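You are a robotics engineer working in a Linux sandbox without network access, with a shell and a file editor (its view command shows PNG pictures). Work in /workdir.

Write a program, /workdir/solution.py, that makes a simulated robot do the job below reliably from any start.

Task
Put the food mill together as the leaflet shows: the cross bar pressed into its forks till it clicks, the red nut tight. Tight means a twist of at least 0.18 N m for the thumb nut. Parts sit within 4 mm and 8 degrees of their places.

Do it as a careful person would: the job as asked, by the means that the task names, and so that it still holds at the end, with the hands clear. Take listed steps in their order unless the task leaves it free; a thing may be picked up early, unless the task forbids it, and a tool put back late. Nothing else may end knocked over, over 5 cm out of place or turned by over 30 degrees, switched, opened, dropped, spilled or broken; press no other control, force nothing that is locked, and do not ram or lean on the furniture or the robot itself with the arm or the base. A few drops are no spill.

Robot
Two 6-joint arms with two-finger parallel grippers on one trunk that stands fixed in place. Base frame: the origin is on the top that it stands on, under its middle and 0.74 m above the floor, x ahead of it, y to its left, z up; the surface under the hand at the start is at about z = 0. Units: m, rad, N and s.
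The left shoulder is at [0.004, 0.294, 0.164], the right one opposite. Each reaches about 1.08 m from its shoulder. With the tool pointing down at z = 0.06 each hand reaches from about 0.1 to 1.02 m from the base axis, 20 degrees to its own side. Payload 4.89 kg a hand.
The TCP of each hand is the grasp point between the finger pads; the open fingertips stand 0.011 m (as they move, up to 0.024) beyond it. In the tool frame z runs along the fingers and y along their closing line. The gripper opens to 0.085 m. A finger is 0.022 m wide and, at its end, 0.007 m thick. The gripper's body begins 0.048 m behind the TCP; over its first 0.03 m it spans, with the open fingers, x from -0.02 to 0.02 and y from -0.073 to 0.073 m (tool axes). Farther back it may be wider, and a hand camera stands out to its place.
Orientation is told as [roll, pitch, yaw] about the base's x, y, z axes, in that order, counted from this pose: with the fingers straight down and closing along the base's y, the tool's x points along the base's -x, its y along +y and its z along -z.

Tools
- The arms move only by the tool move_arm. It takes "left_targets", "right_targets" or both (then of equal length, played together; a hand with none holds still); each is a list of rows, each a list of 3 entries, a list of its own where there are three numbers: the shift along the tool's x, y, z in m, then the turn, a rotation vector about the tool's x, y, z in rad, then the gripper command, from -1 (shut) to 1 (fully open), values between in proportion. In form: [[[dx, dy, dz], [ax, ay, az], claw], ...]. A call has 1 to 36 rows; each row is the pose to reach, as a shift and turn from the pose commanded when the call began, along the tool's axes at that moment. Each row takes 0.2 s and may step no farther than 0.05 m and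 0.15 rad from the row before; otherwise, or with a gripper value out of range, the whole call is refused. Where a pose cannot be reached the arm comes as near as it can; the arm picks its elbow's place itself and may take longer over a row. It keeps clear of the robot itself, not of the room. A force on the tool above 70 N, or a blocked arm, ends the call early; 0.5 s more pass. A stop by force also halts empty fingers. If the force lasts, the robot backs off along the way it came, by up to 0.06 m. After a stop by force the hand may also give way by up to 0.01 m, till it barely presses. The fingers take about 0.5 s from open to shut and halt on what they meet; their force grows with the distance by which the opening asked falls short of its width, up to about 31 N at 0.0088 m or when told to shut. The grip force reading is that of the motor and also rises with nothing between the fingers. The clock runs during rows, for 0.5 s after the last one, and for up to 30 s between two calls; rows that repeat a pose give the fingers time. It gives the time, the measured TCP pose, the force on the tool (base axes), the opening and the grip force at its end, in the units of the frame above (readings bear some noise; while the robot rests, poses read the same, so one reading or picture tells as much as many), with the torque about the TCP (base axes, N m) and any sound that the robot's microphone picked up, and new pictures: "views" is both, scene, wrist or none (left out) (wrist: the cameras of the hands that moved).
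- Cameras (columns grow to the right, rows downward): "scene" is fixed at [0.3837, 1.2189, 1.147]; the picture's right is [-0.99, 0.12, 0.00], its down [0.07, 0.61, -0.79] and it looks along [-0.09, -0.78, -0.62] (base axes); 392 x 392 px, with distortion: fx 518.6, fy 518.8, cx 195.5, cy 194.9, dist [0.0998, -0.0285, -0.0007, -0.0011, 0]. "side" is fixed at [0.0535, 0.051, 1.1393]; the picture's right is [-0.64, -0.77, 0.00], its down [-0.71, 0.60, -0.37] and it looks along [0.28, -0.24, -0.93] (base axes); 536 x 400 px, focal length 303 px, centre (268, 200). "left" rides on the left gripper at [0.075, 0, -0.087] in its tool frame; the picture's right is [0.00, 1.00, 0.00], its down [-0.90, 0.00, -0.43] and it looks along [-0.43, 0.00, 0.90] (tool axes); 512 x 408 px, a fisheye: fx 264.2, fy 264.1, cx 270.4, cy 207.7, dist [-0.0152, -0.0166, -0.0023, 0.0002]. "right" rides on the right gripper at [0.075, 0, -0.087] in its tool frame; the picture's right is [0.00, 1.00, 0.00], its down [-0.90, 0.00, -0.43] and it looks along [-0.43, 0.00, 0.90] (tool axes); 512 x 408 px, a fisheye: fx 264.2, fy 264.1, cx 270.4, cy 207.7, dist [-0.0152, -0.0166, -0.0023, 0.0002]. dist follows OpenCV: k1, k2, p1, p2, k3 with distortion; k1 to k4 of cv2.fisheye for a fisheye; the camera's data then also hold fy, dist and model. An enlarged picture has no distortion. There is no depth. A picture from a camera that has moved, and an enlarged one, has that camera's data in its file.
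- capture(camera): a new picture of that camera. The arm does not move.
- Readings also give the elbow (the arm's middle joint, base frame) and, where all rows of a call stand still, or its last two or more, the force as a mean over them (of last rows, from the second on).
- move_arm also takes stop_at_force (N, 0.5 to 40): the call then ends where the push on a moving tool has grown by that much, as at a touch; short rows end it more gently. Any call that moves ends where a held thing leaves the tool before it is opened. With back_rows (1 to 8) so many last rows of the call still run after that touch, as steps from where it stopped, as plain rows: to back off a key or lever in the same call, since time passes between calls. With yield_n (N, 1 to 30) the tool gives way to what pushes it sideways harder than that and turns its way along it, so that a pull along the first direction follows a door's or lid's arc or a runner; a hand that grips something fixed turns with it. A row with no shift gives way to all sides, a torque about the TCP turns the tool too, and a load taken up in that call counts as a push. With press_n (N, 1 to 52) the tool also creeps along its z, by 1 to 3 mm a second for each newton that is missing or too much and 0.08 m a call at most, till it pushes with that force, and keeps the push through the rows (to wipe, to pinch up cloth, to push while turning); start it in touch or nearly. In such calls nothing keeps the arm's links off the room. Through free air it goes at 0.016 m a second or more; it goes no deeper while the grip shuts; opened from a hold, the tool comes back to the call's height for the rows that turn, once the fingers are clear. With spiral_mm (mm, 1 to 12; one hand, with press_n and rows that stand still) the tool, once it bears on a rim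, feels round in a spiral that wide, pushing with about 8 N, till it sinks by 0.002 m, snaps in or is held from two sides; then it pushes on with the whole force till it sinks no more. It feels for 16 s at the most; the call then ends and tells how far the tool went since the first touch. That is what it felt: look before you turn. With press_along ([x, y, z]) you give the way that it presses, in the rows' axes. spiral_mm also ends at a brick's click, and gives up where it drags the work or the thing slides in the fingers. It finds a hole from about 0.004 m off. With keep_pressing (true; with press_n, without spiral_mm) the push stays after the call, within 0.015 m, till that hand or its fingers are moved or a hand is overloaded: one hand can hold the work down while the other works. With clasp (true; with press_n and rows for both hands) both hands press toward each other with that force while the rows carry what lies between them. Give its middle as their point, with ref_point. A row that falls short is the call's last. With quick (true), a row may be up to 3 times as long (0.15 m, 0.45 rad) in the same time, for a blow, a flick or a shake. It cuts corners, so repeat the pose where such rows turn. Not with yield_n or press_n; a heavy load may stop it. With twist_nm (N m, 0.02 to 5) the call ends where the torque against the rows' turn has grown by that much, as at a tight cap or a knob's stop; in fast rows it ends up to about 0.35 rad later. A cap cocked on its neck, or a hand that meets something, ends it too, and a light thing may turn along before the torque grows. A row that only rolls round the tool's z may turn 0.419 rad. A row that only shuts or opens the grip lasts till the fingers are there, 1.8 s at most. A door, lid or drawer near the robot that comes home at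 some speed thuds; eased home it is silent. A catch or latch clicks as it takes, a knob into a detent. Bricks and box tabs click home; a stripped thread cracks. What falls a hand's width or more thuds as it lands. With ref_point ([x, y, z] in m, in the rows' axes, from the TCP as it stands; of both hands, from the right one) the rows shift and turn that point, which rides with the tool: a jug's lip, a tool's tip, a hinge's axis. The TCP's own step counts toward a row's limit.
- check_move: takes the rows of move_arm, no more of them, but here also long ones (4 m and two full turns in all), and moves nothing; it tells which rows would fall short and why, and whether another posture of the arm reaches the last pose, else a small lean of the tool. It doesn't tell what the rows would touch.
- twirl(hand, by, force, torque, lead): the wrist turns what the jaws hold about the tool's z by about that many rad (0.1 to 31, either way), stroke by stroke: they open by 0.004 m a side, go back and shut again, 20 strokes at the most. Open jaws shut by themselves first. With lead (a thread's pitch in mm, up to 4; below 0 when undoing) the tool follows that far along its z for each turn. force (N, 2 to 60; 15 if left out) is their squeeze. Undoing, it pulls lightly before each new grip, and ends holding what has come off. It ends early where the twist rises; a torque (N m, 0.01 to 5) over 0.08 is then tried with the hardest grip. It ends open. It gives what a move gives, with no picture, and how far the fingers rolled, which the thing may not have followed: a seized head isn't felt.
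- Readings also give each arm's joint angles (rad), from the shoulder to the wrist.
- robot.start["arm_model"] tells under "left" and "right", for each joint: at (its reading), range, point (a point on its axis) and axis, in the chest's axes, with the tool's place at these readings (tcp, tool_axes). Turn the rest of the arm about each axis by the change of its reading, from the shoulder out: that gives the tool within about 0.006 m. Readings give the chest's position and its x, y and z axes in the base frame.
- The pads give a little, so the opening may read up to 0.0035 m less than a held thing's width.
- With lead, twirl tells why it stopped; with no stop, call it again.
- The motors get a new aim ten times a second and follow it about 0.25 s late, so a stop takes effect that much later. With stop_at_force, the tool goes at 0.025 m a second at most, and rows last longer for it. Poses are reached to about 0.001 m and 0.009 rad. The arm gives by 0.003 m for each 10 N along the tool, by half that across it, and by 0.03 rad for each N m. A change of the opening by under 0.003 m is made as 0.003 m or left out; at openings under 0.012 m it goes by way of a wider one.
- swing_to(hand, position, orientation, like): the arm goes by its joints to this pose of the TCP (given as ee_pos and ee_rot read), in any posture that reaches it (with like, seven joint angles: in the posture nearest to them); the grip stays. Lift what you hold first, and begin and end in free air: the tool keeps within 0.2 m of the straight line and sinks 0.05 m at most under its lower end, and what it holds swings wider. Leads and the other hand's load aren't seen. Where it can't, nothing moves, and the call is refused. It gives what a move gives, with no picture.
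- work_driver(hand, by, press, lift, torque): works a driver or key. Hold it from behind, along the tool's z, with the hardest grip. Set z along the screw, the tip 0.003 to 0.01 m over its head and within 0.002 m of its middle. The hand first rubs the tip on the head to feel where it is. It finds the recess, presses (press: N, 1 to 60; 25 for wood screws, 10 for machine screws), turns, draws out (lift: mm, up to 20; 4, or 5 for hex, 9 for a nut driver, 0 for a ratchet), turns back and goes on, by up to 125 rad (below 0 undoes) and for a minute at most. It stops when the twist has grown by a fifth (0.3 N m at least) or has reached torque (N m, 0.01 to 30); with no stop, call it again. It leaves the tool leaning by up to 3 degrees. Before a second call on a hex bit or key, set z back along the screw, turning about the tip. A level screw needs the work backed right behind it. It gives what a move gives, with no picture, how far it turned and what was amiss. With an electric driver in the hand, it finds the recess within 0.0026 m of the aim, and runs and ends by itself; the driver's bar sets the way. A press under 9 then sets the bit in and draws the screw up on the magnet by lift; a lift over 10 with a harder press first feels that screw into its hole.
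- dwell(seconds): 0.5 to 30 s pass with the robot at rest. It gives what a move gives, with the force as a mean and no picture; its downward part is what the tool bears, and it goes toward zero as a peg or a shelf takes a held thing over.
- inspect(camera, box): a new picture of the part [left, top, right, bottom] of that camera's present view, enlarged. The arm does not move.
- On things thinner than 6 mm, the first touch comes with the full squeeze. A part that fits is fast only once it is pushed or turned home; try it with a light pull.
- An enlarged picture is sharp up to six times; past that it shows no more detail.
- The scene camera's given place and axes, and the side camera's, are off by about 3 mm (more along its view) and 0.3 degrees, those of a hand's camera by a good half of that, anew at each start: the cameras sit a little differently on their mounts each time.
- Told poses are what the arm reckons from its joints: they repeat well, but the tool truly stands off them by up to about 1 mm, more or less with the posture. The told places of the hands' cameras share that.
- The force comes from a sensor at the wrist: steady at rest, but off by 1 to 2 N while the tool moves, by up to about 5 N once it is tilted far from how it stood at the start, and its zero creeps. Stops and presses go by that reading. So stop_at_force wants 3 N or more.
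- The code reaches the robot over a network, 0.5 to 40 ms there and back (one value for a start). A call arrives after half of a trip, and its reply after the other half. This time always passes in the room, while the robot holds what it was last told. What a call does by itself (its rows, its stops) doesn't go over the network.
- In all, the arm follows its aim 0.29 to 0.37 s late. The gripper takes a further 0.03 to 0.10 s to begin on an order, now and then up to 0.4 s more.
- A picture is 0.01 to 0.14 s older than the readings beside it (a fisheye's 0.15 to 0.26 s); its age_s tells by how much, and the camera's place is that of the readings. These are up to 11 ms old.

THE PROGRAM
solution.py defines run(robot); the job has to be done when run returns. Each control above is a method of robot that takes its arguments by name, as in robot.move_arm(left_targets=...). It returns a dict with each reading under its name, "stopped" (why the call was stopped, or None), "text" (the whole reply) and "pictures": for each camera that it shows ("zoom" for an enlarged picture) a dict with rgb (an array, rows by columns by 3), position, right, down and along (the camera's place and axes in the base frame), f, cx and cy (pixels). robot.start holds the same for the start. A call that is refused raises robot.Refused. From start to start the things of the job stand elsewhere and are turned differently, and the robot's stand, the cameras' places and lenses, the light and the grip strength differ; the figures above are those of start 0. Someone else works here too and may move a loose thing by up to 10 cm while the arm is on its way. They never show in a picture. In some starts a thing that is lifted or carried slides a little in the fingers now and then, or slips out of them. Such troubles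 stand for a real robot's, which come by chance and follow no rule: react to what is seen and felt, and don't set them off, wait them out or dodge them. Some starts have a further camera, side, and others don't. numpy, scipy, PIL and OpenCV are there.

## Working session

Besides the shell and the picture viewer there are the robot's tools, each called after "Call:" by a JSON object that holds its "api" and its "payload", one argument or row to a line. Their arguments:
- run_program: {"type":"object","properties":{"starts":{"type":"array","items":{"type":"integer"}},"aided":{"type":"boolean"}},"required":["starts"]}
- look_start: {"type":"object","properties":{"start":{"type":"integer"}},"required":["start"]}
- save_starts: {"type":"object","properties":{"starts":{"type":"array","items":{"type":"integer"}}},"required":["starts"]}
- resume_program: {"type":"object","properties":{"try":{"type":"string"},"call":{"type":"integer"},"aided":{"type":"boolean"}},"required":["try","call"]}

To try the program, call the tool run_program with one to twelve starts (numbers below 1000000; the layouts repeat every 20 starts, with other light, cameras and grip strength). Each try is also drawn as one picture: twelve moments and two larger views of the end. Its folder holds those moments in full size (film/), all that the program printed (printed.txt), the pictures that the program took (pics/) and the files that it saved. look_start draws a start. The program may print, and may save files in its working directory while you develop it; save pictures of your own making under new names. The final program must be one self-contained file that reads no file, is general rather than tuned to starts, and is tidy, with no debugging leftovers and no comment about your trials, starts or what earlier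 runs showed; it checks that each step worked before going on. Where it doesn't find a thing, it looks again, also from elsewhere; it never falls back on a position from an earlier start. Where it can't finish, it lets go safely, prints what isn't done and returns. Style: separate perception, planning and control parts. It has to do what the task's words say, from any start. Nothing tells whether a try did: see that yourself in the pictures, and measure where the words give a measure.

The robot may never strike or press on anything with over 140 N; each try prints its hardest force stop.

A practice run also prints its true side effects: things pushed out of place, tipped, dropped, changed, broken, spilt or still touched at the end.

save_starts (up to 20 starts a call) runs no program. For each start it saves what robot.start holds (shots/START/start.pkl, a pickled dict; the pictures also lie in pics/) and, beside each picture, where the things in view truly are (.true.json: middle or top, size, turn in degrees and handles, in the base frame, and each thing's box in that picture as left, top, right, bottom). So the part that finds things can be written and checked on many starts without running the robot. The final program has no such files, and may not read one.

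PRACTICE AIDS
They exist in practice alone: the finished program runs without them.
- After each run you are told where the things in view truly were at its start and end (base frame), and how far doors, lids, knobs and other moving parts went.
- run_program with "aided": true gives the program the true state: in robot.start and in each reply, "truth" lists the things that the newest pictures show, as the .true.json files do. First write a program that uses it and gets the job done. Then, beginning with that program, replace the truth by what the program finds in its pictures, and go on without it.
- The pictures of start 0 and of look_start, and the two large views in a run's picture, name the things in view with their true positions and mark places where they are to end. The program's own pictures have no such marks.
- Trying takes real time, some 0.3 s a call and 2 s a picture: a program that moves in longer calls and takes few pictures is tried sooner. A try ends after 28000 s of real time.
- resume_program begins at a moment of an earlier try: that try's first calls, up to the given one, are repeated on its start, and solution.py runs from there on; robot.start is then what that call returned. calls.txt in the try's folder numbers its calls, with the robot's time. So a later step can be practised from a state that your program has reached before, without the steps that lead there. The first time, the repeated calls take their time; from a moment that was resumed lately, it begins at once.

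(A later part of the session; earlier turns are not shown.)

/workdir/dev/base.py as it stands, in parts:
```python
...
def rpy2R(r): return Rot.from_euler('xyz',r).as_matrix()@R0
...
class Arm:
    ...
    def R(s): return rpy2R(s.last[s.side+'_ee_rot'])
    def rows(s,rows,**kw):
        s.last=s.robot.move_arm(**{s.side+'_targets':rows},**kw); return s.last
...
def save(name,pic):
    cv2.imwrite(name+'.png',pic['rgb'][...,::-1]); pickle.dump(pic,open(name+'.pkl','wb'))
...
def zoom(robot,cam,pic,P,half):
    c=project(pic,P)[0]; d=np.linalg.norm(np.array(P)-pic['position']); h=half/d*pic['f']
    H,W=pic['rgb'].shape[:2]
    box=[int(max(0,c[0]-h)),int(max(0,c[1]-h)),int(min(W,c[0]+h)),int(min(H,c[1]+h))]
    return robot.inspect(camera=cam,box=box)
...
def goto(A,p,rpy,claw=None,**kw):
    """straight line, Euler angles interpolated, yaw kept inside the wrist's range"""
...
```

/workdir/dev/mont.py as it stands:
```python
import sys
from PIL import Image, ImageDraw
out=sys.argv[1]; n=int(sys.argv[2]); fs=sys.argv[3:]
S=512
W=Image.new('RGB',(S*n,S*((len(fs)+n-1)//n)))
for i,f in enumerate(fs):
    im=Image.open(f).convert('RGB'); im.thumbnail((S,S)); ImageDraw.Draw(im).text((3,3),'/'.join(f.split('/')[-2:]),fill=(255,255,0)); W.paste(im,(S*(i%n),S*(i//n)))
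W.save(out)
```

View /workdir/pics/m.png

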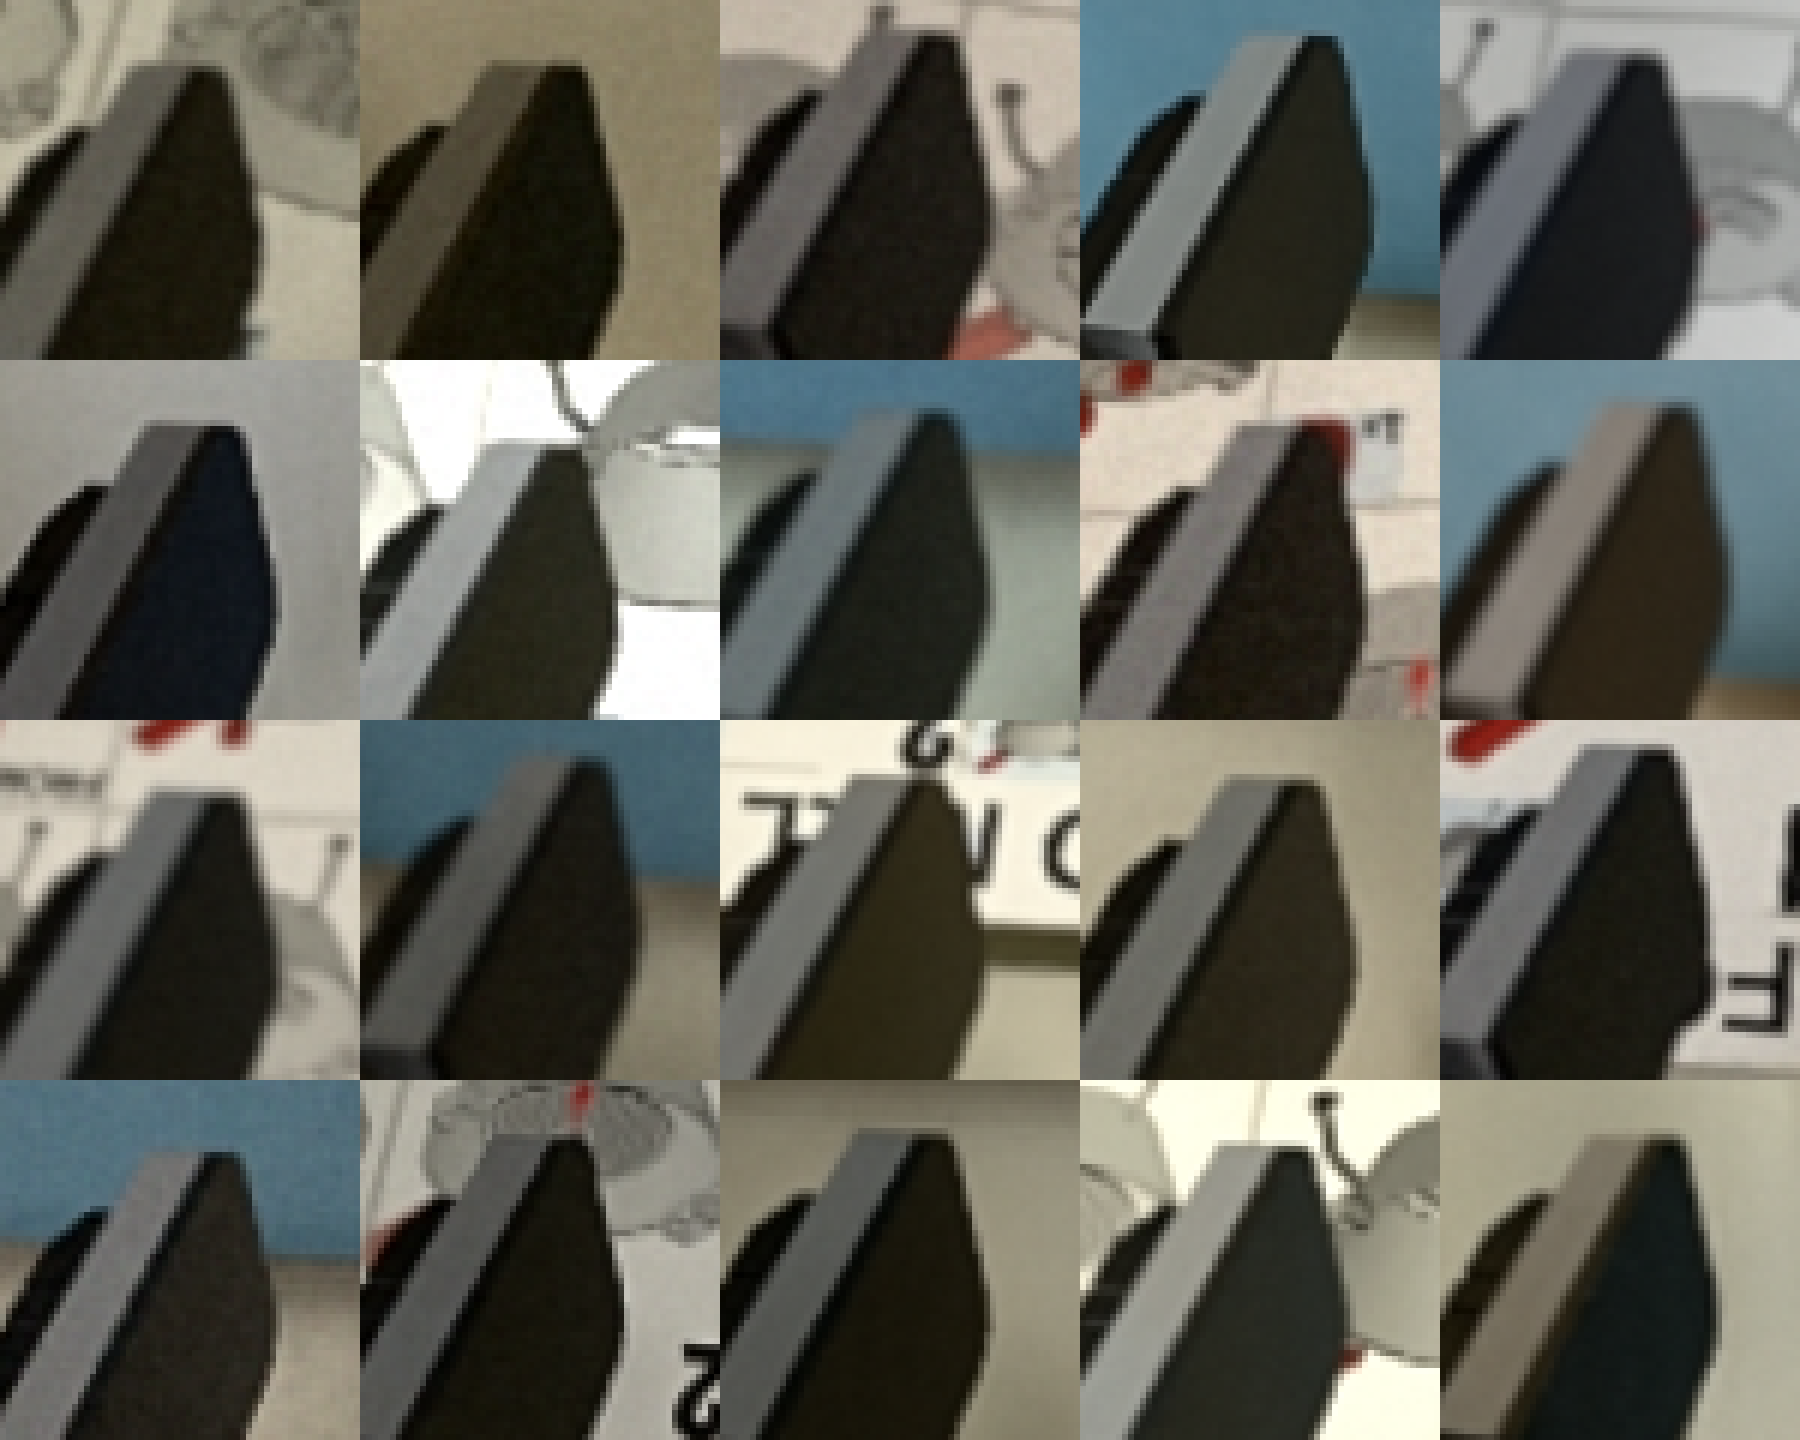

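```bash
cd /workdir; cat dev/base.py > solution.py; cat >> solution.py <<'EOF'
def run(robot):
    np.set_printoptions(precision=4,suppress=True,linewidth=200)
    L=Arm(robot,'left'); Rr=Arm(robot,'right')
    T={t['name']:t for t in robot.start['truth']} if isinstance(robot.start['truth'],list) else robot.start['truth']
    print(T)
    b=T['food mill bowl']; a=np.radians(b['yaw']); c=np.array(b['centre'])-0.046*np.array([-np.sin(a),np.cos(a),0]); c[2]=0.05
    goto(Rr,[0.38,-0.42,0.36],[0,0,0])
    def shot(A,name,zs):
        r=robot.capture(camera=A.side); pic=r['pictures'][A.side]; 
        pic['tcp']=A.p; pic['R']=A.R; save(name,pic)
        for i,(Q,h) in enumerate(zs):
            try:
                z=zoom(robot,A.side,pic,Q,h)['pictures']['zoom']; z['tcp']=A.p; z['R']=A.R; save(name+'_z%d'%i,z)
            except robot.Refused as x: print(x)
        return pic
    for A in (L,Rr):
        s=1 if A is L else -1
        goto(A,[c[0],c[1],0.33],[0,0,0])
        for k,(z,yaw,pitch) in enumerate([(0.17,0,0),(0.17,-1.5,0),(0.17,-3.0 if s>0 else -3.0,0),(0.17,1.5,0),(0.27,1.5,0.45),(0.27,-1.5,0.45)]):
            goto(A,[c[0],c[1],z],[0,pitch,s*yaw]); A.last=robot.dwell(seconds=0.5)
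            print(A.side,k,A.p,A.last[A.side+'_ee_rot'],A.last[A.side+'_joint angles'])
            zs=[(c,0.07),(c+[0,0,0.06],0.125)]
            if k==4: zs+=[(A.p+A.R@[0,0.044*q,0],0.022) for q in (1,-1)]
            shot(A,'%s%d'%(A.side,k),zs)
        goto(A,[c[0],c[1],0.25],[0,0,0])
        if A is L:
            for j in range(3):
                A.last=robot.dwell(seconds=0.5); print('rest',A.p,A.last['left_ee_rot'],A.last['left_ft_force'])
            for d in ([0.0003,0,0],)*4+([-0.0003,0,0],)*4+([0,0.0003,0],)*4+([0,-0.0003,0],)*4+([0,0,0.0003],)*3+([0,0,-0.0003],)*3:
                A.rows([[d,[0,0,0],1]]*3); print(d,A.p,A.last['left_ee_rot'])
            for d in ([0,0,0.003],)*4+([0,0,-0.003],)*4+([0,0.003,0],)*4+([0,-0.003,0],)*4:
                A.rows([[[0,0,0],d,1]]*3); print(d,A.p,A.last['left_ee_rot'])
            print(A.last['text'])
            print(robot.check_move(left_targets=[[[0,-0.3,0],[0,0,0],1],[[0,-0.55,0],[0,0,0],1],[[0.3,-0.2,0.2],[0,0,0],1]]))
            print(robot.check_move(left_targets=[[[0,0,-0.02],[0,0,0],1]]))
            print(robot.check_move(left_targets=[[[0,0,-0.02],[0,0,-3],1]]))
            print(robot.check_move(left_targets=[[[0.35,-0.1,0.0],[0,0,0],1]]))
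        goto(A,[0.38,0.45*s,0.36],[0,0,0])
EOF
```

```text
(no output)
```

Call:
{"api": "run_program", "payload": {
  "starts": [1],
  "aided": true
}}

```text
start 1: the program ran to its end; ended at 134 s after 120 calls; force stops 0; side effects: none; picture: runs/005_start1/film.png
truly, at the start (base frame, m): food mill bowl middle [0.397, 0.16, 0.064], turned 3.0 degrees; sieve disc middle [0.258, -0.101, 0.014], turned -100.0 degrees; paddle middle [0.331, -0.266, 0.056], turned 23.0 degrees; mill crank middle [0.406, 0.417, 0.02], turned -3.0 degrees; cross bar middle [0.202, 0.234, 0.005], turned -73.0 degrees; thumb nut middle [0.203, 0.087, 0.008], turned 47.0 degrees; leaflet middle [0.656, 0.236, 0.133], turned -98.0 degrees; paddle stand middle [0.485, -0.1, 0.016], turned -90.0 degrees
truly, at the end (base frame, m): food mill bowl middle [0.397, 0.16, 0.064], turned 3.0 degrees; sieve disc middle [0.258, -0.101, 0.014], turned -100.0 degrees; paddle middle [0.331, -0.266, 0.056], turned 23.0 degrees; mill crank middle [0.406, 0.417, 0.02], turned -3.0 degrees; cross bar middle [0.202, 0.234, 0.005], turned -73.0 degrees; thumb nut middle [0.203, 0.087, 0.008], turned 47.0 degrees; leaflet middle [0.656, 0.236, 0.133], turned -98.0 degrees
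 0.133], 'size': [0.42, 0.193, 0.265], 'yaw': -98.0, 'tilt': 0, 'foot_top_z': [0.0, 0.265]}, {'name': 'paddle stand', 'centre': [0.485, -0.1, 0.016], 'size': [0.08, 0.08, 0.032], 'yaw': -90.0, 'tilt': 0, 'foot_top_z': [0.0, 0.032]}], 'pictures': {}}
{'stopped': None, 'text': "left hand would fall short: row 1 (row 1: the arm would meet the robot's body; short by 0.007 m and 0.0 rad; no clear posture reaches the last pose from here; it does with the tool turned by [-0.262, 0.0, 0.0] rad about the base axes)", 'left hand would fall short': "row 1 (row 1: the arm would meet the robot's body; short by 0.007 m and 0.0 rad; no clear posture reaches the last pose from here; it does with the tool turned by [-0.262, 0.0, 0.0] rad about the base axes)", 'truth': [{'name': 'food mill bowl', 'centre': [0.397, 0.16, 0.064], 'size': [0.218, 0.312, 0.128], 'yaw': 3.0, 'tilt': 0, 'foot_top_z': [0.0, 0.128]}, {'name': 'sieve disc', 'centre': [0.258, -0.101, 0.014], 'size': [0.122, 0.122, 0.027], 'yaw': -100.0, 'tilt': 0, 'foot_top_z': [0.0, 0.027]}, {'name': 'paddle', 'centre': [0.331, -0.266, 0.056], 'size': [0.112, 0.11, 0.112], 'yaw': 23.0, 'tilt': 0, 'foot_top_z': [0.0, 0.112]}, {'name': 'mill crank', 'centre': [0.406, 0.417, 0.02], 'size': [0.024, 0.092, 0.04], 'yaw': -3.0, 'tilt': 0, 'foot_top_z': [0.0, 0.04]}, {'name': 'cross bar', 'centre': [0.202, 0.234, 0.005], 'size': [0.207, 0.02, 0.01], 'yaw': -73.0, 'tilt': 0, 'foot_top_z': [0.0, 0.01]}, {'name': 'thumb nut', 'centre': [0.203, 0.087, 0.008], 'size': [0.027, 0.027, 0.016], 'yaw': 47.0, 'tilt': 0, 'foot_top_z': [0.0, 0.016]}, {'name': 'leaflet', 'centre': [0.656, 0.236, 0.133], 'size': [0.42, 0.193, 0.265], 'yaw': -98.0, 'tilt': 0, 'foot_top_z': [0.0, 0.265]}, {'name': 'paddle stand', 'centre': [0.485, -0.1, 0.016], 'size': [0.08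, 0.08, 0.032], 'yaw': -90.0, 'tilt': 0, 'foot_top_z': [0.0, 0.032]}], 'pictures': {}}
right 0 [0.3998 0.1141 0.1703] [-0.002, 0.0, -0.002] [0.791, 0.375, 0.0, 1.58, 1.955, 1.571, 0.792]
right 1 [0.3996 0.1142 0.1699] [0.0, -0.005, 1.504] [0.791, 0.374, 0.0, 1.585, 1.962, 1.567, -0.714]
right 2 [0.399  0.1142 0.1702] [0.002, -0.002, 3.0] [0.792, 0.375, 0.0, 1.581, 1.955, 1.571, -2.208]
right 3 [0.4    0.1139 0.1699] [0.004, -0.002, -1.499] [0.792, 0.375, 0.0, 1.583, 1.96, 1.574, 2.292]
right 4 [0.3998 0.1138 0.2698] [-0.003, 0.452, -1.501] [0.644, 0.155, 0.0, 1.73, 2.142, 1.194, 2.194]
right 5 [0.3999 0.1137 0.2702] [-0.005, 0.451, 1.496] [0.888, 0.569, 0.0, 0.995, 1.189, 1.826, -0.56]
```

```bash
cd /workdir; cut -c1-520 runs/005_start1/printed.txt | tail -n +2; python3 dev/mont.py pics/m.png 4 runs/005_start1/left{0,1,4}*.png; ls -la --time-style=full-iso runs/005_start1/left0.png runs/005_start1/right5.png
```

```text
left 0 [0.3998 0.1142 0.1703] [0.0, 0.0, 0.0] [0.435, -0.031, 0.0, 2.068, 2.037, 1.571, 0.435]
left 1 [0.3998 0.1142 0.17  ] [-0.002, 0.0, -1.498] [0.435, -0.03, 0.0, 2.068, 2.037, 1.569, -1.063]
left 2 [0.3993 0.114  0.1699] [-0.003, -0.002, -3.0] [0.438, -0.03, 0.0, 2.068, 2.035, 1.573, -2.562]
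left 3 [0.3993 0.1142 0.1702] [-0.004, 0.0, 1.501] [0.436, -0.033, 0.0, 2.072, 2.042, 1.573, 1.937]
left 4 [0.3996 0.1137 0.2699] [0.0, 0.452, 1.498] [0.183, -0.243, 0.0, 2.056, 1.866, 1.122, 1.693]
left 5 [0.3993 0.1139 0.2701] [0.002, 0.452, -1.501] [0.62, 0.093, 0.0, 1.656, 1.452, 1.915, -0.829]
rest [0.3991 0.1145 0.2499] [0.003, -0.002, -0.002] [-0.2, -0.3, 0.3]
rest [0.3991 0.1144 0.2499] [0.003, -0.002, -0.002] [-0.3, 0.1, 0.5]
rest [0.3991 0.1145 0.2499] [0.003, -0.002, -0.002] [0.1, -0.2, 0.5]
[0.0003, 0, 0] [0.3991 0.1145 0.2499] [0.003, -0.002, -0.002]
[0.0003, 0, 0] [0.3991 0.1145 0.2499] [0.003, -0.002, -0.002]
[0.0003, 0, 0] [0.3991 0.1145 0.2499] [0.003, -0.002, -0.002]
[0.0003, 0, 0] [0.3983 0.114  0.2498] [0.003, -0.002, -0.002]
[-0.0003, 0, 0] [0.3983 0.114  0.2498] [0.003, -0.002, -0.002]
[-0.0003, 0, 0] [0.3991 0.1145 0.2497] [0.003, -0.002, -0.002]
[-0.0003, 0, 0] [0.3991 0.1145 0.2498] [0.003, -0.002, -0.002]
[-0.0003, 0, 0] [0.3991 0.1145 0.2497] [0.003, -0.002, -0.002]
[0, 0.0003, 0] [0.3991 0.1145 0.2498] [0.003, -0.002, -0.002]
[0, 0.0003, 0] [0.3991 0.1145 0.2497] [0.003, -0.002, -0.002]
[0, 0.0003, 0] [0.3997 0.1156 0.2496] [0.003, -0.002, -0.002]
[0, 0.0003, 0] [0.3997 0.1155 0.2496] [0.003, -0.002, -0.002]
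[0, -0.0003, 0] [0.3997 0.1156 0.2496] [0.003, -0.002, -0.002]
[0, -0.0003, 0] [0.3997 0.1155 0.2496] [0.003, -0.002, -0.002]
[0, -0.0003, 0] [0.4002 0.1148 0.2497] [0.003, -0.002, -0.002]
[0, -0.0003, 0] [0.3994 0.1145 0.2497] [0.003, -0.002, -0.002]
[0, 0, 0.0003] [0.3994 0.1145 0.2497] [0.003, -0.002, -0.002]
[0, 0, 0.0003] [0.3994 0.1145 0.2497] [0.003, -0.002, -0.002]
[0, 0, 0.0003] [0.3994 0.1143 0.2488] [0.003, -0.002, -0.002]
[0, 0, -0.0003] [0.3994 0.1143 0.2493] [0.003, -0.002, -0.002]
[0, 0, -0.0003] [0.3993 0.1143 0.2493] [0.003, -0.002, -0.002]
[0, 0, -0.0003] [0.3993 0.1143 0.2493] [0.003, -0.002, -0.002]
[0, 0, 0.003] [0.3994 0.1143 0.2493] [0.003, -0.002, -0.002]
[0, 0, 0.003] [0.3994 0.1143 0.2493] [0.003, -0.002, -0.002]
[0, 0, 0.003] [0.3994 0.1143 0.2493] [0.003, -0.002, -0.002]
[0, 0, 0.003] [0.3995 0.1144 0.25  ] [0.003, -0.001, -0.011]
[0, 0, -0.003] [0.3995 0.1144 0.25  ] [0.003, -0.001, -0.011]
[0, 0, -0.003] [0.3995 0.1144 0.25  ] [0.004, -0.002, -0.002]
[0, 0, -0.003] [0.3995 0.1144 0.25  ] [0.004, -0.002, -0.002]
[0, 0, -0.003] [0.3995 0.1144 0.25  ] [0.004, -0.002, -0.002]
[0, 0.003, 0] [0.3995 0.1144 0.25  ] [0.004, -0.002, -0.002]
[0, 0.003, 0] [0.3996 0.1144 0.2499] [0.0, 0.005, 0.007]
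[0, 0.003, 0] [0.3996 0.1144 0.25  ] [0.0, 0.005, 0.007]
[0, 0.003, 0] [0.3996 0.1144 0.2499] [0.0, 0.005, 0.007]
[0, -0.003, 0] [0.3996 0.1144 0.25  ] [0.0, 0.005, 0.007]
[0, -0.003, 0] [0.3996 0.1144 0.2499] [0.0, 0.005, 0.007]
[0, -0.003, 0] [0.3996 0.1144 0.25  ] [0.0, 0.005, 0.007]
[0, -0.003, 0] [0.3995 0.1144 0.25  ] [0.004, -0.002, 0.007]
time: 90.0
left_ee_pos: [0.3995, 0.1144, 0.25]
left_ee_rot: [0.004, -0.002, 0.007]
left_ft_force: [0.3, -0.4, 0.2]
left_mean force: [0.28, -0.22, 0.18]
left_ft_torque: [0.05, 0.05, 0.01]
left_opening: 0.0851
left_gripper_force: 0.1
left_joint angles: [0.436, -0.103, 0.0, 1.918, 1.817, 1.574, 0.443]
left_elbow: [0.017, 0.4321, 0.587]
right_ee_pos: [0.3802, -0.4198, 0.3597]
right_ee_rot: [0.0, 0.002, -0.002]
right_ft_force: [0.4, -0.1, 0.2]
right_mean force: [0.28, 0.1, 0.19]
right_ft_torque: [-0.02, 0.06, -0.01]
right_opening: 0.0851
right_gripper_force: 0.1
right_joint angles: [-0.431, -0.478, 0.0, 1.894, 1.414, 1.571, -0.429]
right_elbow: [-0.1149, -0.332, 0.5411]
left joints allow a turn about the tool's z of: [3.491, -2.618]
chest position: [-0.0, 0.0001, 0.164]
chest axes: [[1.0, 0.0, 0.0], [0.0, 1.0, 0.0], [0.0, 0.0, 1.0]]
{'stopped': None, 'text': 'left hand would fall short: row 2, 3 (row 2: the arm would meet the other arm; short by 0.124 m and 0.0 rad; another posture of the arm reaches the last pose)', 'left hand would fall short': 'row 2, 3 (row 2: the arm would meet the other arm; short by 0.124 m and 0.0 rad; another posture of the arm reaches the last pose)', 'truth': [{'name': 'food mill bowl', 'centre': [0.397, 0.16, 0.064], 'size': [0.218, 0.312, 0.128], 'yaw': 3.0, 'tilt': 0, 'foot_top_z': [0.0, 0.128]}, {'name': 'sieve 
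{'stopped': None, 'text': 'every row is in reach', 'every row is in reach': '', 'truth': [{'name': 'food mill bowl', 'centre': [0.397, 0.16, 0.064], 'size': [0.218, 0.312, 0.128], 'yaw': 3.0, 'tilt': 0, 'foot_top_z': [0.0, 0.128]}, {'name': 'sieve disc', 'centre': [0.258, -0.101, 0.014], 'size': [0.122, 0.122, 0.027], 'yaw': -100.0, 'tilt': 0, 'foot_top_z': [0.0, 0.027]}, {'name': 'paddle', 'centre': [0.331, -0.266, 0.056], 'size': [0.112, 0.11, 0.112], 'yaw': 23.0, 'tilt': 0, 'foot_top_z': [0.0, 0.112]}, {'name': 
{'stopped': None, 'text': 'left hand would fall short: row 1 (row 1: joint 6 at its end (1 is at the shoulder); short by 0.003 m and 0.367 rad; another posture of the arm reaches the last pose)', 'left hand would fall short': 'row 1 (row 1: joint 6 at its end (1 is at the shoulder); short by 0.003 m and 0.367 rad; another posture of the arm reaches the last pose)', 'truth': [{'name': 'food mill bowl', 'centre': [0.397, 0.16, 0.064], 'size': [0.218, 0.312, 0.128], 'yaw': 3.0, 'tilt': 0, 'foot_top_z': [0.0, 0.128]}, 
{'stopped': None, 'text': "left hand would fall short: row 1 (row 1: the arm would meet the robot's body; short by 0.007 m and 0.0 rad; no clear posture reaches the last pose from here; it does with the tool turned by [-0.262, 0.0, 0.0] rad about the base axes)", 'left hand would fall short': "row 1 (row 1: the arm would meet the robot's body; short by 0.007 m and 0.0 rad; no clear posture reaches the last pose from here; it does with the tool turned by [-0.262, 0.0, 0.0] rad about the base axes)", 'truth': [{'name
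right 0 [0.3998 0.1141 0.1703] [-0.002, 0.0, -0.002] [0.791, 0.375, 0.0, 1.58, 1.955, 1.571, 0.792]
right 1 [0.3996 0.1142 0.1699] [0.0, -0.005, 1.504] [0.791, 0.374, 0.0, 1.585, 1.962, 1.567, -0.714]
right 2 [0.399  0.1142 0.1702] [0.002, -0.002, 3.0] [0.792, 0.375, 0.0, 1.581, 1.955, 1.571, -2.208]
right 3 [0.4    0.1139 0.1699] [0.004, -0.002, -1.499] [0.792, 0.375, 0.0, 1.583, 1.96, 1.574, 2.292]
right 4 [0.3998 0.1138 0.2698] [-0.003, 0.452, -1.501] [0.644, 0.155, 0.0, 1.73, 2.142, 1.194, 2.194]
right 5 [0.3999 0.1137 0.2702] [-0.005, 0.451, 1.496] [0.888, 0.569, 0.0, 0.995, 1.189, 1.826, -0.56]
-rw-r--r-- 1 agent agent 311947 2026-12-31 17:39:41.061416728 +0000 runs/005_start1/left0.png
-rw-r--r-- 1 agent agent 289118 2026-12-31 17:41:30.393420724 +0000 runs/005_start1/right5.png
```

View /workdir/pics/m.png

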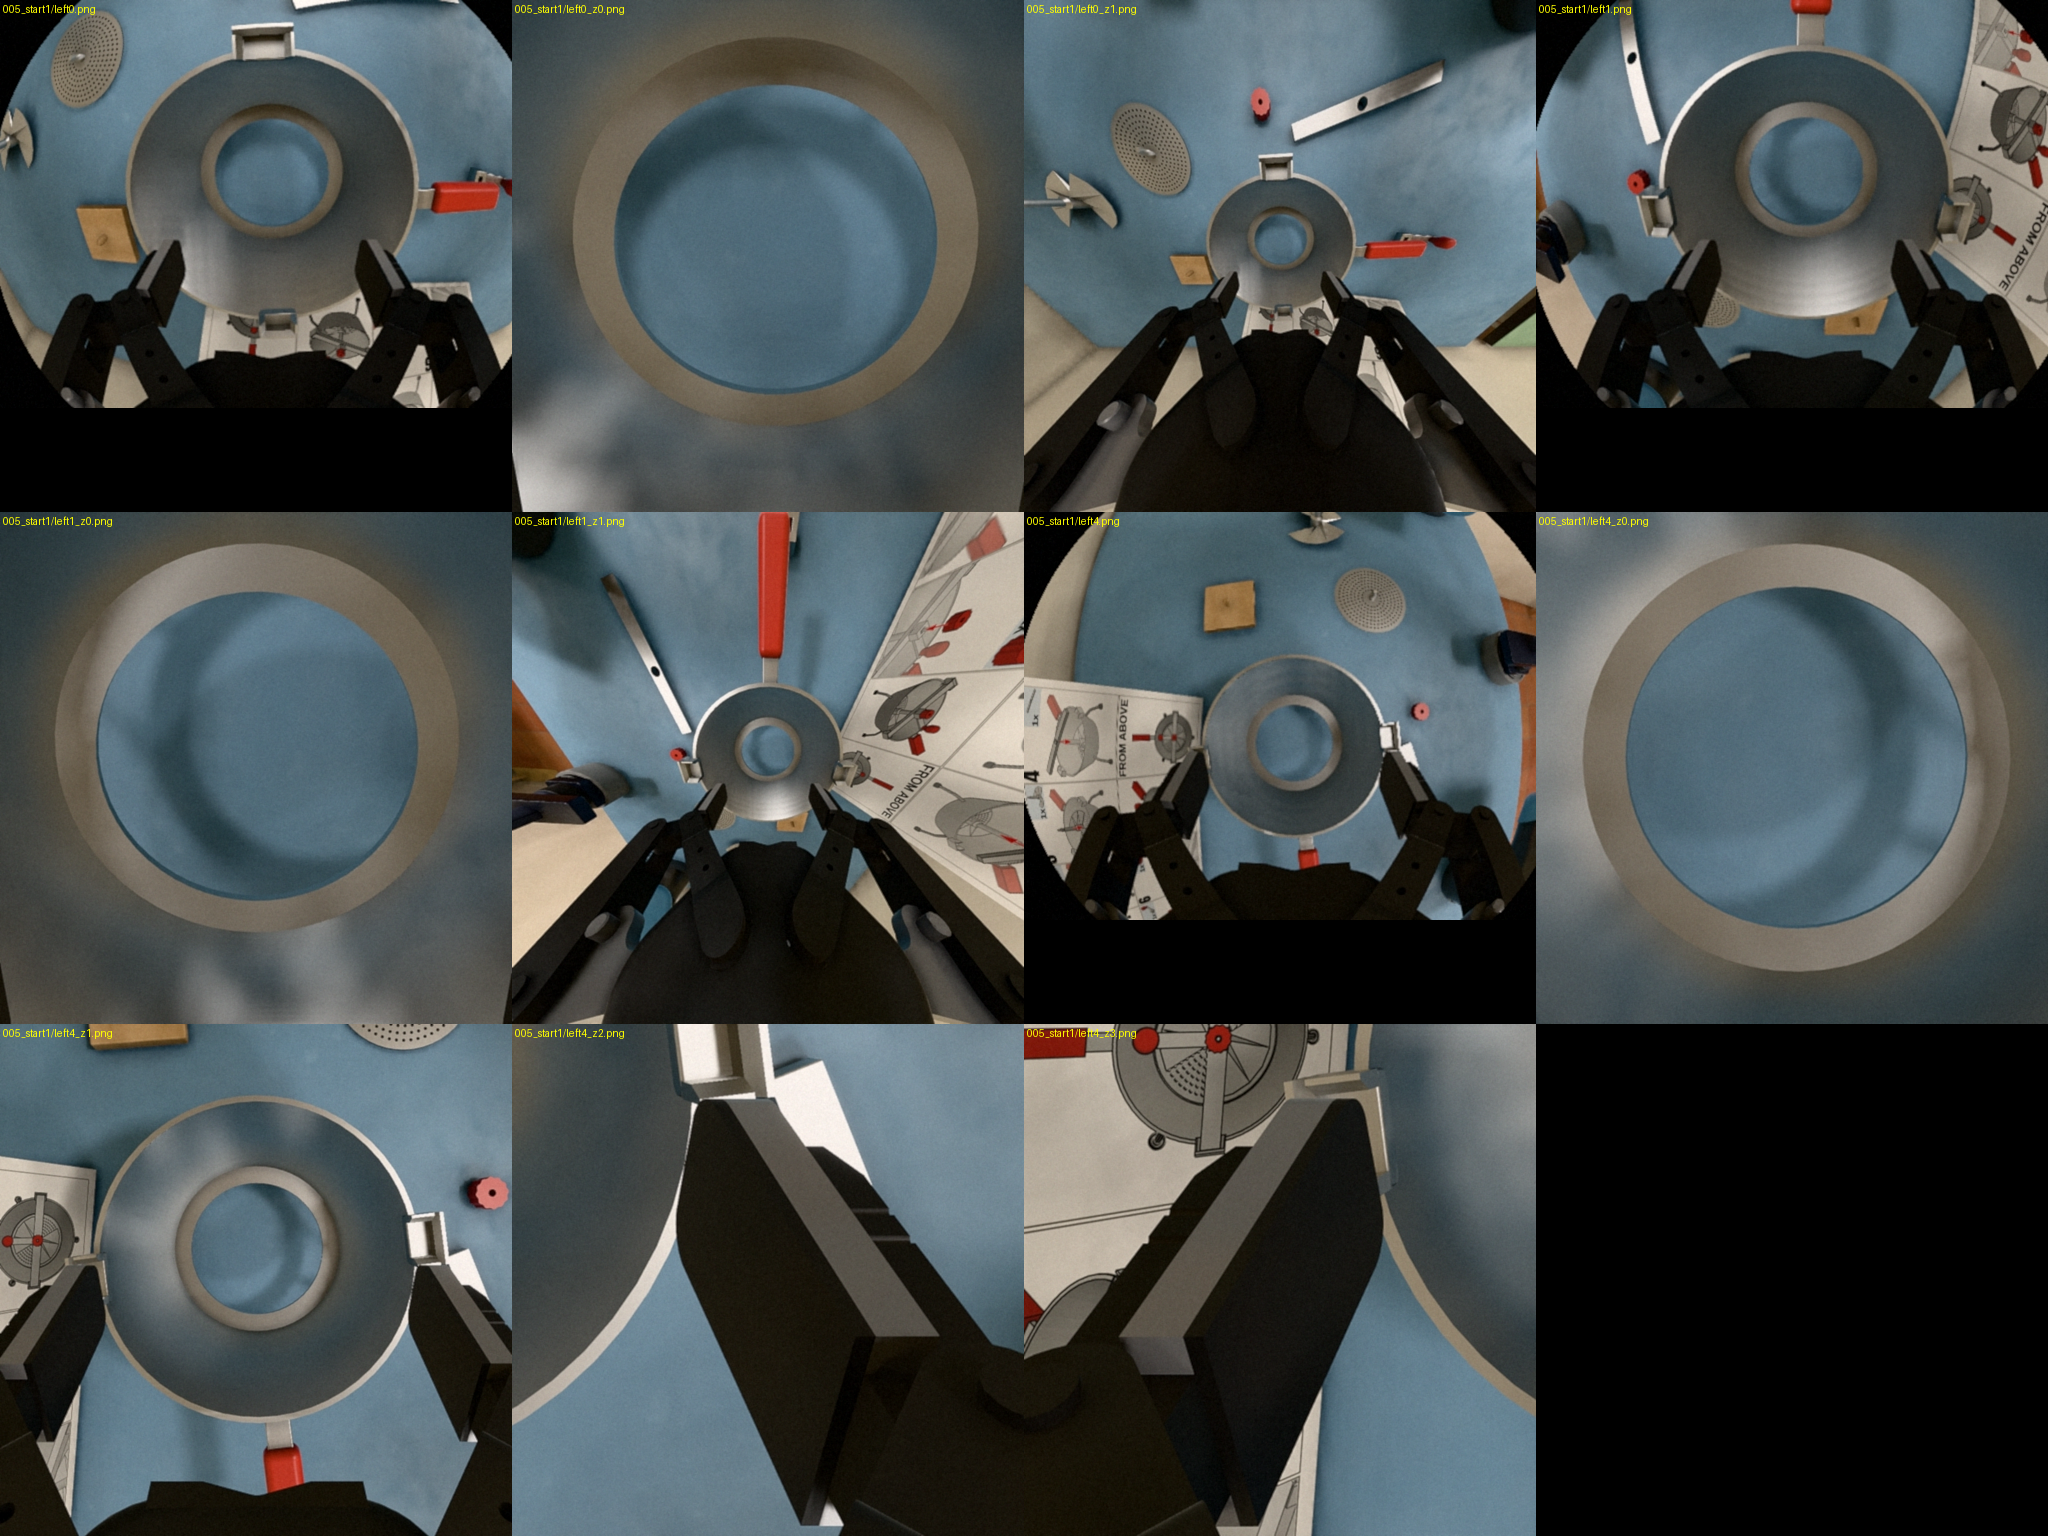

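```bash
cd /workdir; cat dev/base.py > solution.py; cat >> solution.py <<'EOF'
def run(robot):
    np.set_printoptions(precision=2,suppress=True,linewidth=200)
    for side in ('left','right'):
        last=robot.start
        p=np.array(last[side+'_ee_pos']); R=rpy2R([0,0,0])
        def rep(tag):
            r=robot.inspect(camera=side,box=[200,200,260,210]); z=r['pictures']['zoom']
            C=np.stack([z['right'],z['down'],z['along']],1)
            pm=np.array(last[side+'_ee_pos']); Rm=rpy2R(last[side+'_ee_rot'])
            Cn=np.array([[0,1,0],[-0.9026,0,-0.4305],[-0.4305,0,0.9026]]).T
            print(side,tag,'cam-cmd',1e3*(z['position']-p-R@[0.075,0,-0.087]),'rot',1e3*Rot.from_matrix(C@(R@Cn).T).as_rotvec(),'read-cmd',1e3*(pm-p),1e3*Rot.from_matrix(Rm@R.T).as_rotvec(),z['rgb'].shape,z['f'])
        def mv(d,a,n=1,hold=0):
            nonlocal p,R,last
            d=np.array(d,float); a=np.array(a,float)
            rows=[[list(d*(i+1)/n),list(a*(i+1)/n),1] for i in range(n)]; rows+=[rows[-1]]*hold
            last=robot.move_arm(**{side+'_targets':rows}); p=p+R@d; R=R@Rot.from_rotvec(a).as_matrix()
        rep('start')
        mv([0.1,0,0.1],[0,0,0],4); rep('nohold')
        last=robot.dwell(seconds=0.5); rep('dwell')
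        last=robot.dwell(seconds=2); rep('dwell')
        for k in range(4): mv([0.0003,0,0],[0,0,0]); rep('small')
        for k in range(3): mv([0,0,0],[0,0,0.003]); rep('smallrot')
        mv([0.1,0,0.0],[0,0,1.5],12,2); rep('hold2')
        mv([0.0,0.1,0.0],[0,0.4,0],4,2); rep('hold2')
        mv([0.0,-0.1,-0.05],[0,-0.4,0],4,2); rep('hold2')
        mv([0.0,0.0,0.0],[0,0,-1.5],12,2); rep('hold2')
        if side=='left':
            for c in (0.5,0,-0.3,-0.5,-0.7,-0.8,-1):
                last=robot.move_arm(left_targets=[[[0,0,0],[0,0,0],c]]*2); print(c,last['left_opening'],last['left_gripper_force'],last['time'])
                z=robot.inspect(camera=side,box=[140,170,400,400])['pictures']['zoom']; save('claw%.1f'%c,z)
EOF
```

```text
(no output)
```

Call:
{"api": "run_program", "payload": {
  "starts": [1]
}}

```text
start 1: the program ran to its end; ended at 52 s after 72 calls; force stops 0; side effects: none; picture: runs/006_start1/film.png
truly, at the start (base frame, m): food mill bowl middle [0.397, 0.16, 0.064], turned 3.0 degrees; sieve disc middle [0.258, -0.101, 0.014], turned -100.0 degrees; paddle middle [0.331, -0.266, 0.056], turned 23.0 degrees; mill crank middle [0.406, 0.417, 0.02], turned -3.0 degrees; cross bar middle [0.202, 0.234, 0.005], turned -73.0 degrees; thumb nut middle [0.203, 0.087, 0.008], turned 47.0 degrees; leaflet middle [0.656, 0.236, 0.133], turned -98.0 degrees; paddle stand middle [0.485, -0.1, 0.016], turned -90.0 degrees
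truly, at the end (base frame, m): food mill bowl middle [0.397, 0.16, 0.064], turned 3.0 degrees; sieve disc middle [0.258, -0.101, 0.014], turned -100.0 degrees; paddle middle [0.331, -0.266, 0.056], turned 23.0 degrees; mill crank middle [0.406, 0.417, 0.02], turned -3.0 degrees; cross bar middle [0.202, 0.234, 0.005], turned -73.0 degrees; thumb nut middle [0.203, 0.087, 0.008], turned 47.0 degrees; paddle stand middle [0.485, -0.1, 0.016], turned -90.0 degrees; leaflet middle [0.656, 0.236, 0.133], turned -98.0 degrees
ft hold2 cam-cmd [-0.37  0.44 -0.7 ] rot [-0.95 -2.59  4.33] read-cmd [ 0.5  0.3 -0.4] [-2.8  -3.19  4.  ] (512, 512, 3) 1910.0
left hold2 cam-cmd [-0.64 -0.21 -0.44] rot [-1.29 -2.59  0.73] read-cmd [-0.21 -0.18 -0.3 ] [-3.82 -3.01 -0.16] (512, 512, 3) 1910.0
left hold2 cam-cmd [ 0.03 -0.32 -0.35] rot [1.71 1.   0.46] read-cmd [ 0.29 -0.47 -0.45] [ 0.  0. -1.] (512, 512, 3) 1910.0
left hold2 cam-cmd [-0.21 -0.94  0.15] rot [1.31 0.66 2.99] read-cmd [ 0.39 -0.47  0.05] [0. 0. 2.] (512, 512, 3) 1910.0
0.5 0.0644 0.1 23.1
0 0.0423 0.1 24.4
-0.3 0.0304 0.1 25.6
-0.5 0.0212 0.0 26.9
-0.7 0.0124 0.2 28.2
-0.8 0.0087 0.0 29.3
-1 0.0 33.1 30.5
right start cam-cmd [0.2 0.6 1.9] rot [ 0.94  1.32 -0.46] read-cmd [0. 0. 0.] [-2.  0. -2.] (512, 512, 3) 1910.0
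right nohold cam-cmd [-0.6  0.5  2. ] rot [ 0.32  0.22 -0.71] read-cmd [-0.6  0.  -0.2] [-2.  0. -2.] (512, 512, 3) 1910.0
right dwell cam-cmd [-0.3  0.4  2.3] rot [ 0.7   1.34 -0.57] read-cmd [-0.5  0.   0. ] [-2.  0. -2.] (512, 512, 3) 1910.0
right dwell cam-cmd [-0.3  0.4  2.3] rot [ 0.7   1.21 -0.57] read-cmd [-0.5  0.1  0. ] [-2.  0. -2.] (512, 512, 3) 1910.0
right small cam-cmd [0.  0.4 2.3] rot [ 0.7   1.21 -0.57] read-cmd [-0.2  0.   0. ] [-2.  0. -2.] (512, 512, 3) 1910.0
right small cam-cmd [0.3 0.4 2.3] rot [ 0.7   1.21 -0.57] read-cmd [0.1 0.  0. ] [-2.  0. -2.] (512, 512, 3) 1910.0
right small cam-cmd [0.6 0.4 2.3] rot [ 0.7   1.21 -0.57] read-cmd [0.4 0.  0. ] [-2.  0. -2.] (512, 512, 3) 1910.0
right small cam-cmd [0.2 1.  1.9] rot [ 0.59  1.12 -0.45] read-cmd [-0.3  0.5  0. ] [-2.  0. -2.] (512, 512, 3) 1910.0
right smallrot cam-cmd [0.4  0.78 1.9 ] rot [0.61 1.21 2.45] read-cmd [-0.1  0.5 -0.1] [-2.  0.  1.] (512, 512, 3) 1910.0
right smallrot cam-cmd [0.1  0.95 2.  ] rot [ 0.72  1.16 -2.98] read-cmd [-0.1  0.5 -0.1] [-2.    0.01 -3.  ] (512, 512, 3) 1910.0
right smallrot cam-cmd [0.1  0.73 2.  ] rot [ 0.74  1.2  -0.29] read-cmd [-0.1  0.5 -0.1] [-2.    0.02 -2.  ] (512, 512, 3) 1910.0
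right hold2 cam-cmd [-0.07  0.84  1.6 ] rot [-0.53 -0.44  0.89] read-cmd [-0.1  0.8  0. ] [-2.   -0.12  1.  ] (512, 512, 3) 1910.0
right hold2 cam-cmd [0.26 0.09 2.06] rot [ 1.43 -1.5   2.96] read-cmd [ 0.19 -0.08  0.  ] [ 0.12 -1.84  1.22] (512, 512, 3) 1910.0
right hold2 cam-cmd [0.13 0.68 2.15] rot [ 1.05 -0.73  1.32] read-cmd [0.09 0.33 0.55] [-1.87 -2.12  1.  ] (512, 512, 3) 1910.0
right hold2 cam-cmd [0.29 0.56 2.05] rot [ 3.73  0.52 -0.93] read-cmd [-0.01  0.43  0.35] [ 2.   -0.02 -1.  ] (512, 512, 3) 1910.0
```

```bash
cd /workdir; head -14 runs/006_start1/printed.txt; python3 dev/mont.py pics/m.png 4 runs/006_start1/claw*.png
```

```text
left start cam-cmd [-0.4 -0.1 -0. ] rot [0.81 0.45 0.39] read-cmd [0. 0. 0.] [0. 0. 0.] (512, 512, 3) 1910.0
left nohold cam-cmd [-0.7  0.  -0.1] rot [ 1.28 -0.89  0.39] read-cmd [-0.2  0.2  0.2] [ 0. -1.  0.] (512, 512, 3) 1910.0
left dwell cam-cmd [-0.4 -0.1 -0.1] rot [1.42 0.54 0.27] read-cmd [-0.1  0.1  0.1] [0. 0. 0.] (512, 512, 3) 1910.0
left dwell cam-cmd [-0.4 -0.1 -0.1] rot [1.4  0.54 0.32] read-cmd [-0.1  0.1  0.1] [0. 0. 0.] (512, 512, 3) 1910.0
left small cam-cmd [-0.1 -0.1 -0.1] rot [1.4  0.54 0.32] read-cmd [0.2 0.1 0.1] [0. 0. 0.] (512, 512, 3) 1910.0
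left small cam-cmd [ 0.2 -0.1 -0.1] rot [1.42 0.54 0.27] read-cmd [0.5 0.1 0.1] [0. 0. 0.] (512, 512, 3) 1910.0
left small cam-cmd [-0.5 -0.2  0.2] rot [1.37 0.63 0.2 ] read-cmd [-0.2 -0.2  0. ] [0. 0. 0.] (512, 512, 3) 1910.0
left small cam-cmd [-0.2 -0.2  0.2] rot [1.32 0.63 0.25] read-cmd [ 0.1 -0.1  0. ] [0. 0. 0.] (512, 512, 3) 1910.0
left smallrot cam-cmd [-0.2  -0.42  0.2 ] rot [1.32 0.63 3.25] read-cmd [ 0.1 -0.2  0. ] [0. 0. 3.] (512, 512, 3) 1910.0
left smallrot cam-cmd [-0.4  -0.15 -0.1 ] rot [ 1.15  0.44 -2.16] read-cmd [ 0.1 -0.2  0. ] [ 0.  0. -2.] (512, 512, 3) 1910.0
left smallrot cam-cmd [-0.4  -0.37 -0.1 ] rot [1.17 0.44 0.8 ] read-cmd [ 0.1 -0.2  0. ] [0. 0. 1.] (512, 512, 3) 1910.0
left hold2 cam-cmd [-0.37  0.44 -0.7 ] rot [-0.95 -2.59  4.33] read-cmd [ 0.5  0.3 -0.4] [-2.8  -3.19  4.  ] (512, 512, 3) 1910.0
left hold2 cam-cmd [-0.64 -0.21 -0.44] rot [-1.29 -2.59  0.73] read-cmd [-0.21 -0.18 -0.3 ] [-3.82 -3.01 -0.16] (512, 512, 3) 1910.0
left hold2 cam-cmd [ 0.03 -0.32 -0.35] rot [1.71 1.   0.46] read-cmd [ 0.29 -0.47 -0.45] [ 0.  0. -1.] (512, 512, 3) 1910.0
```

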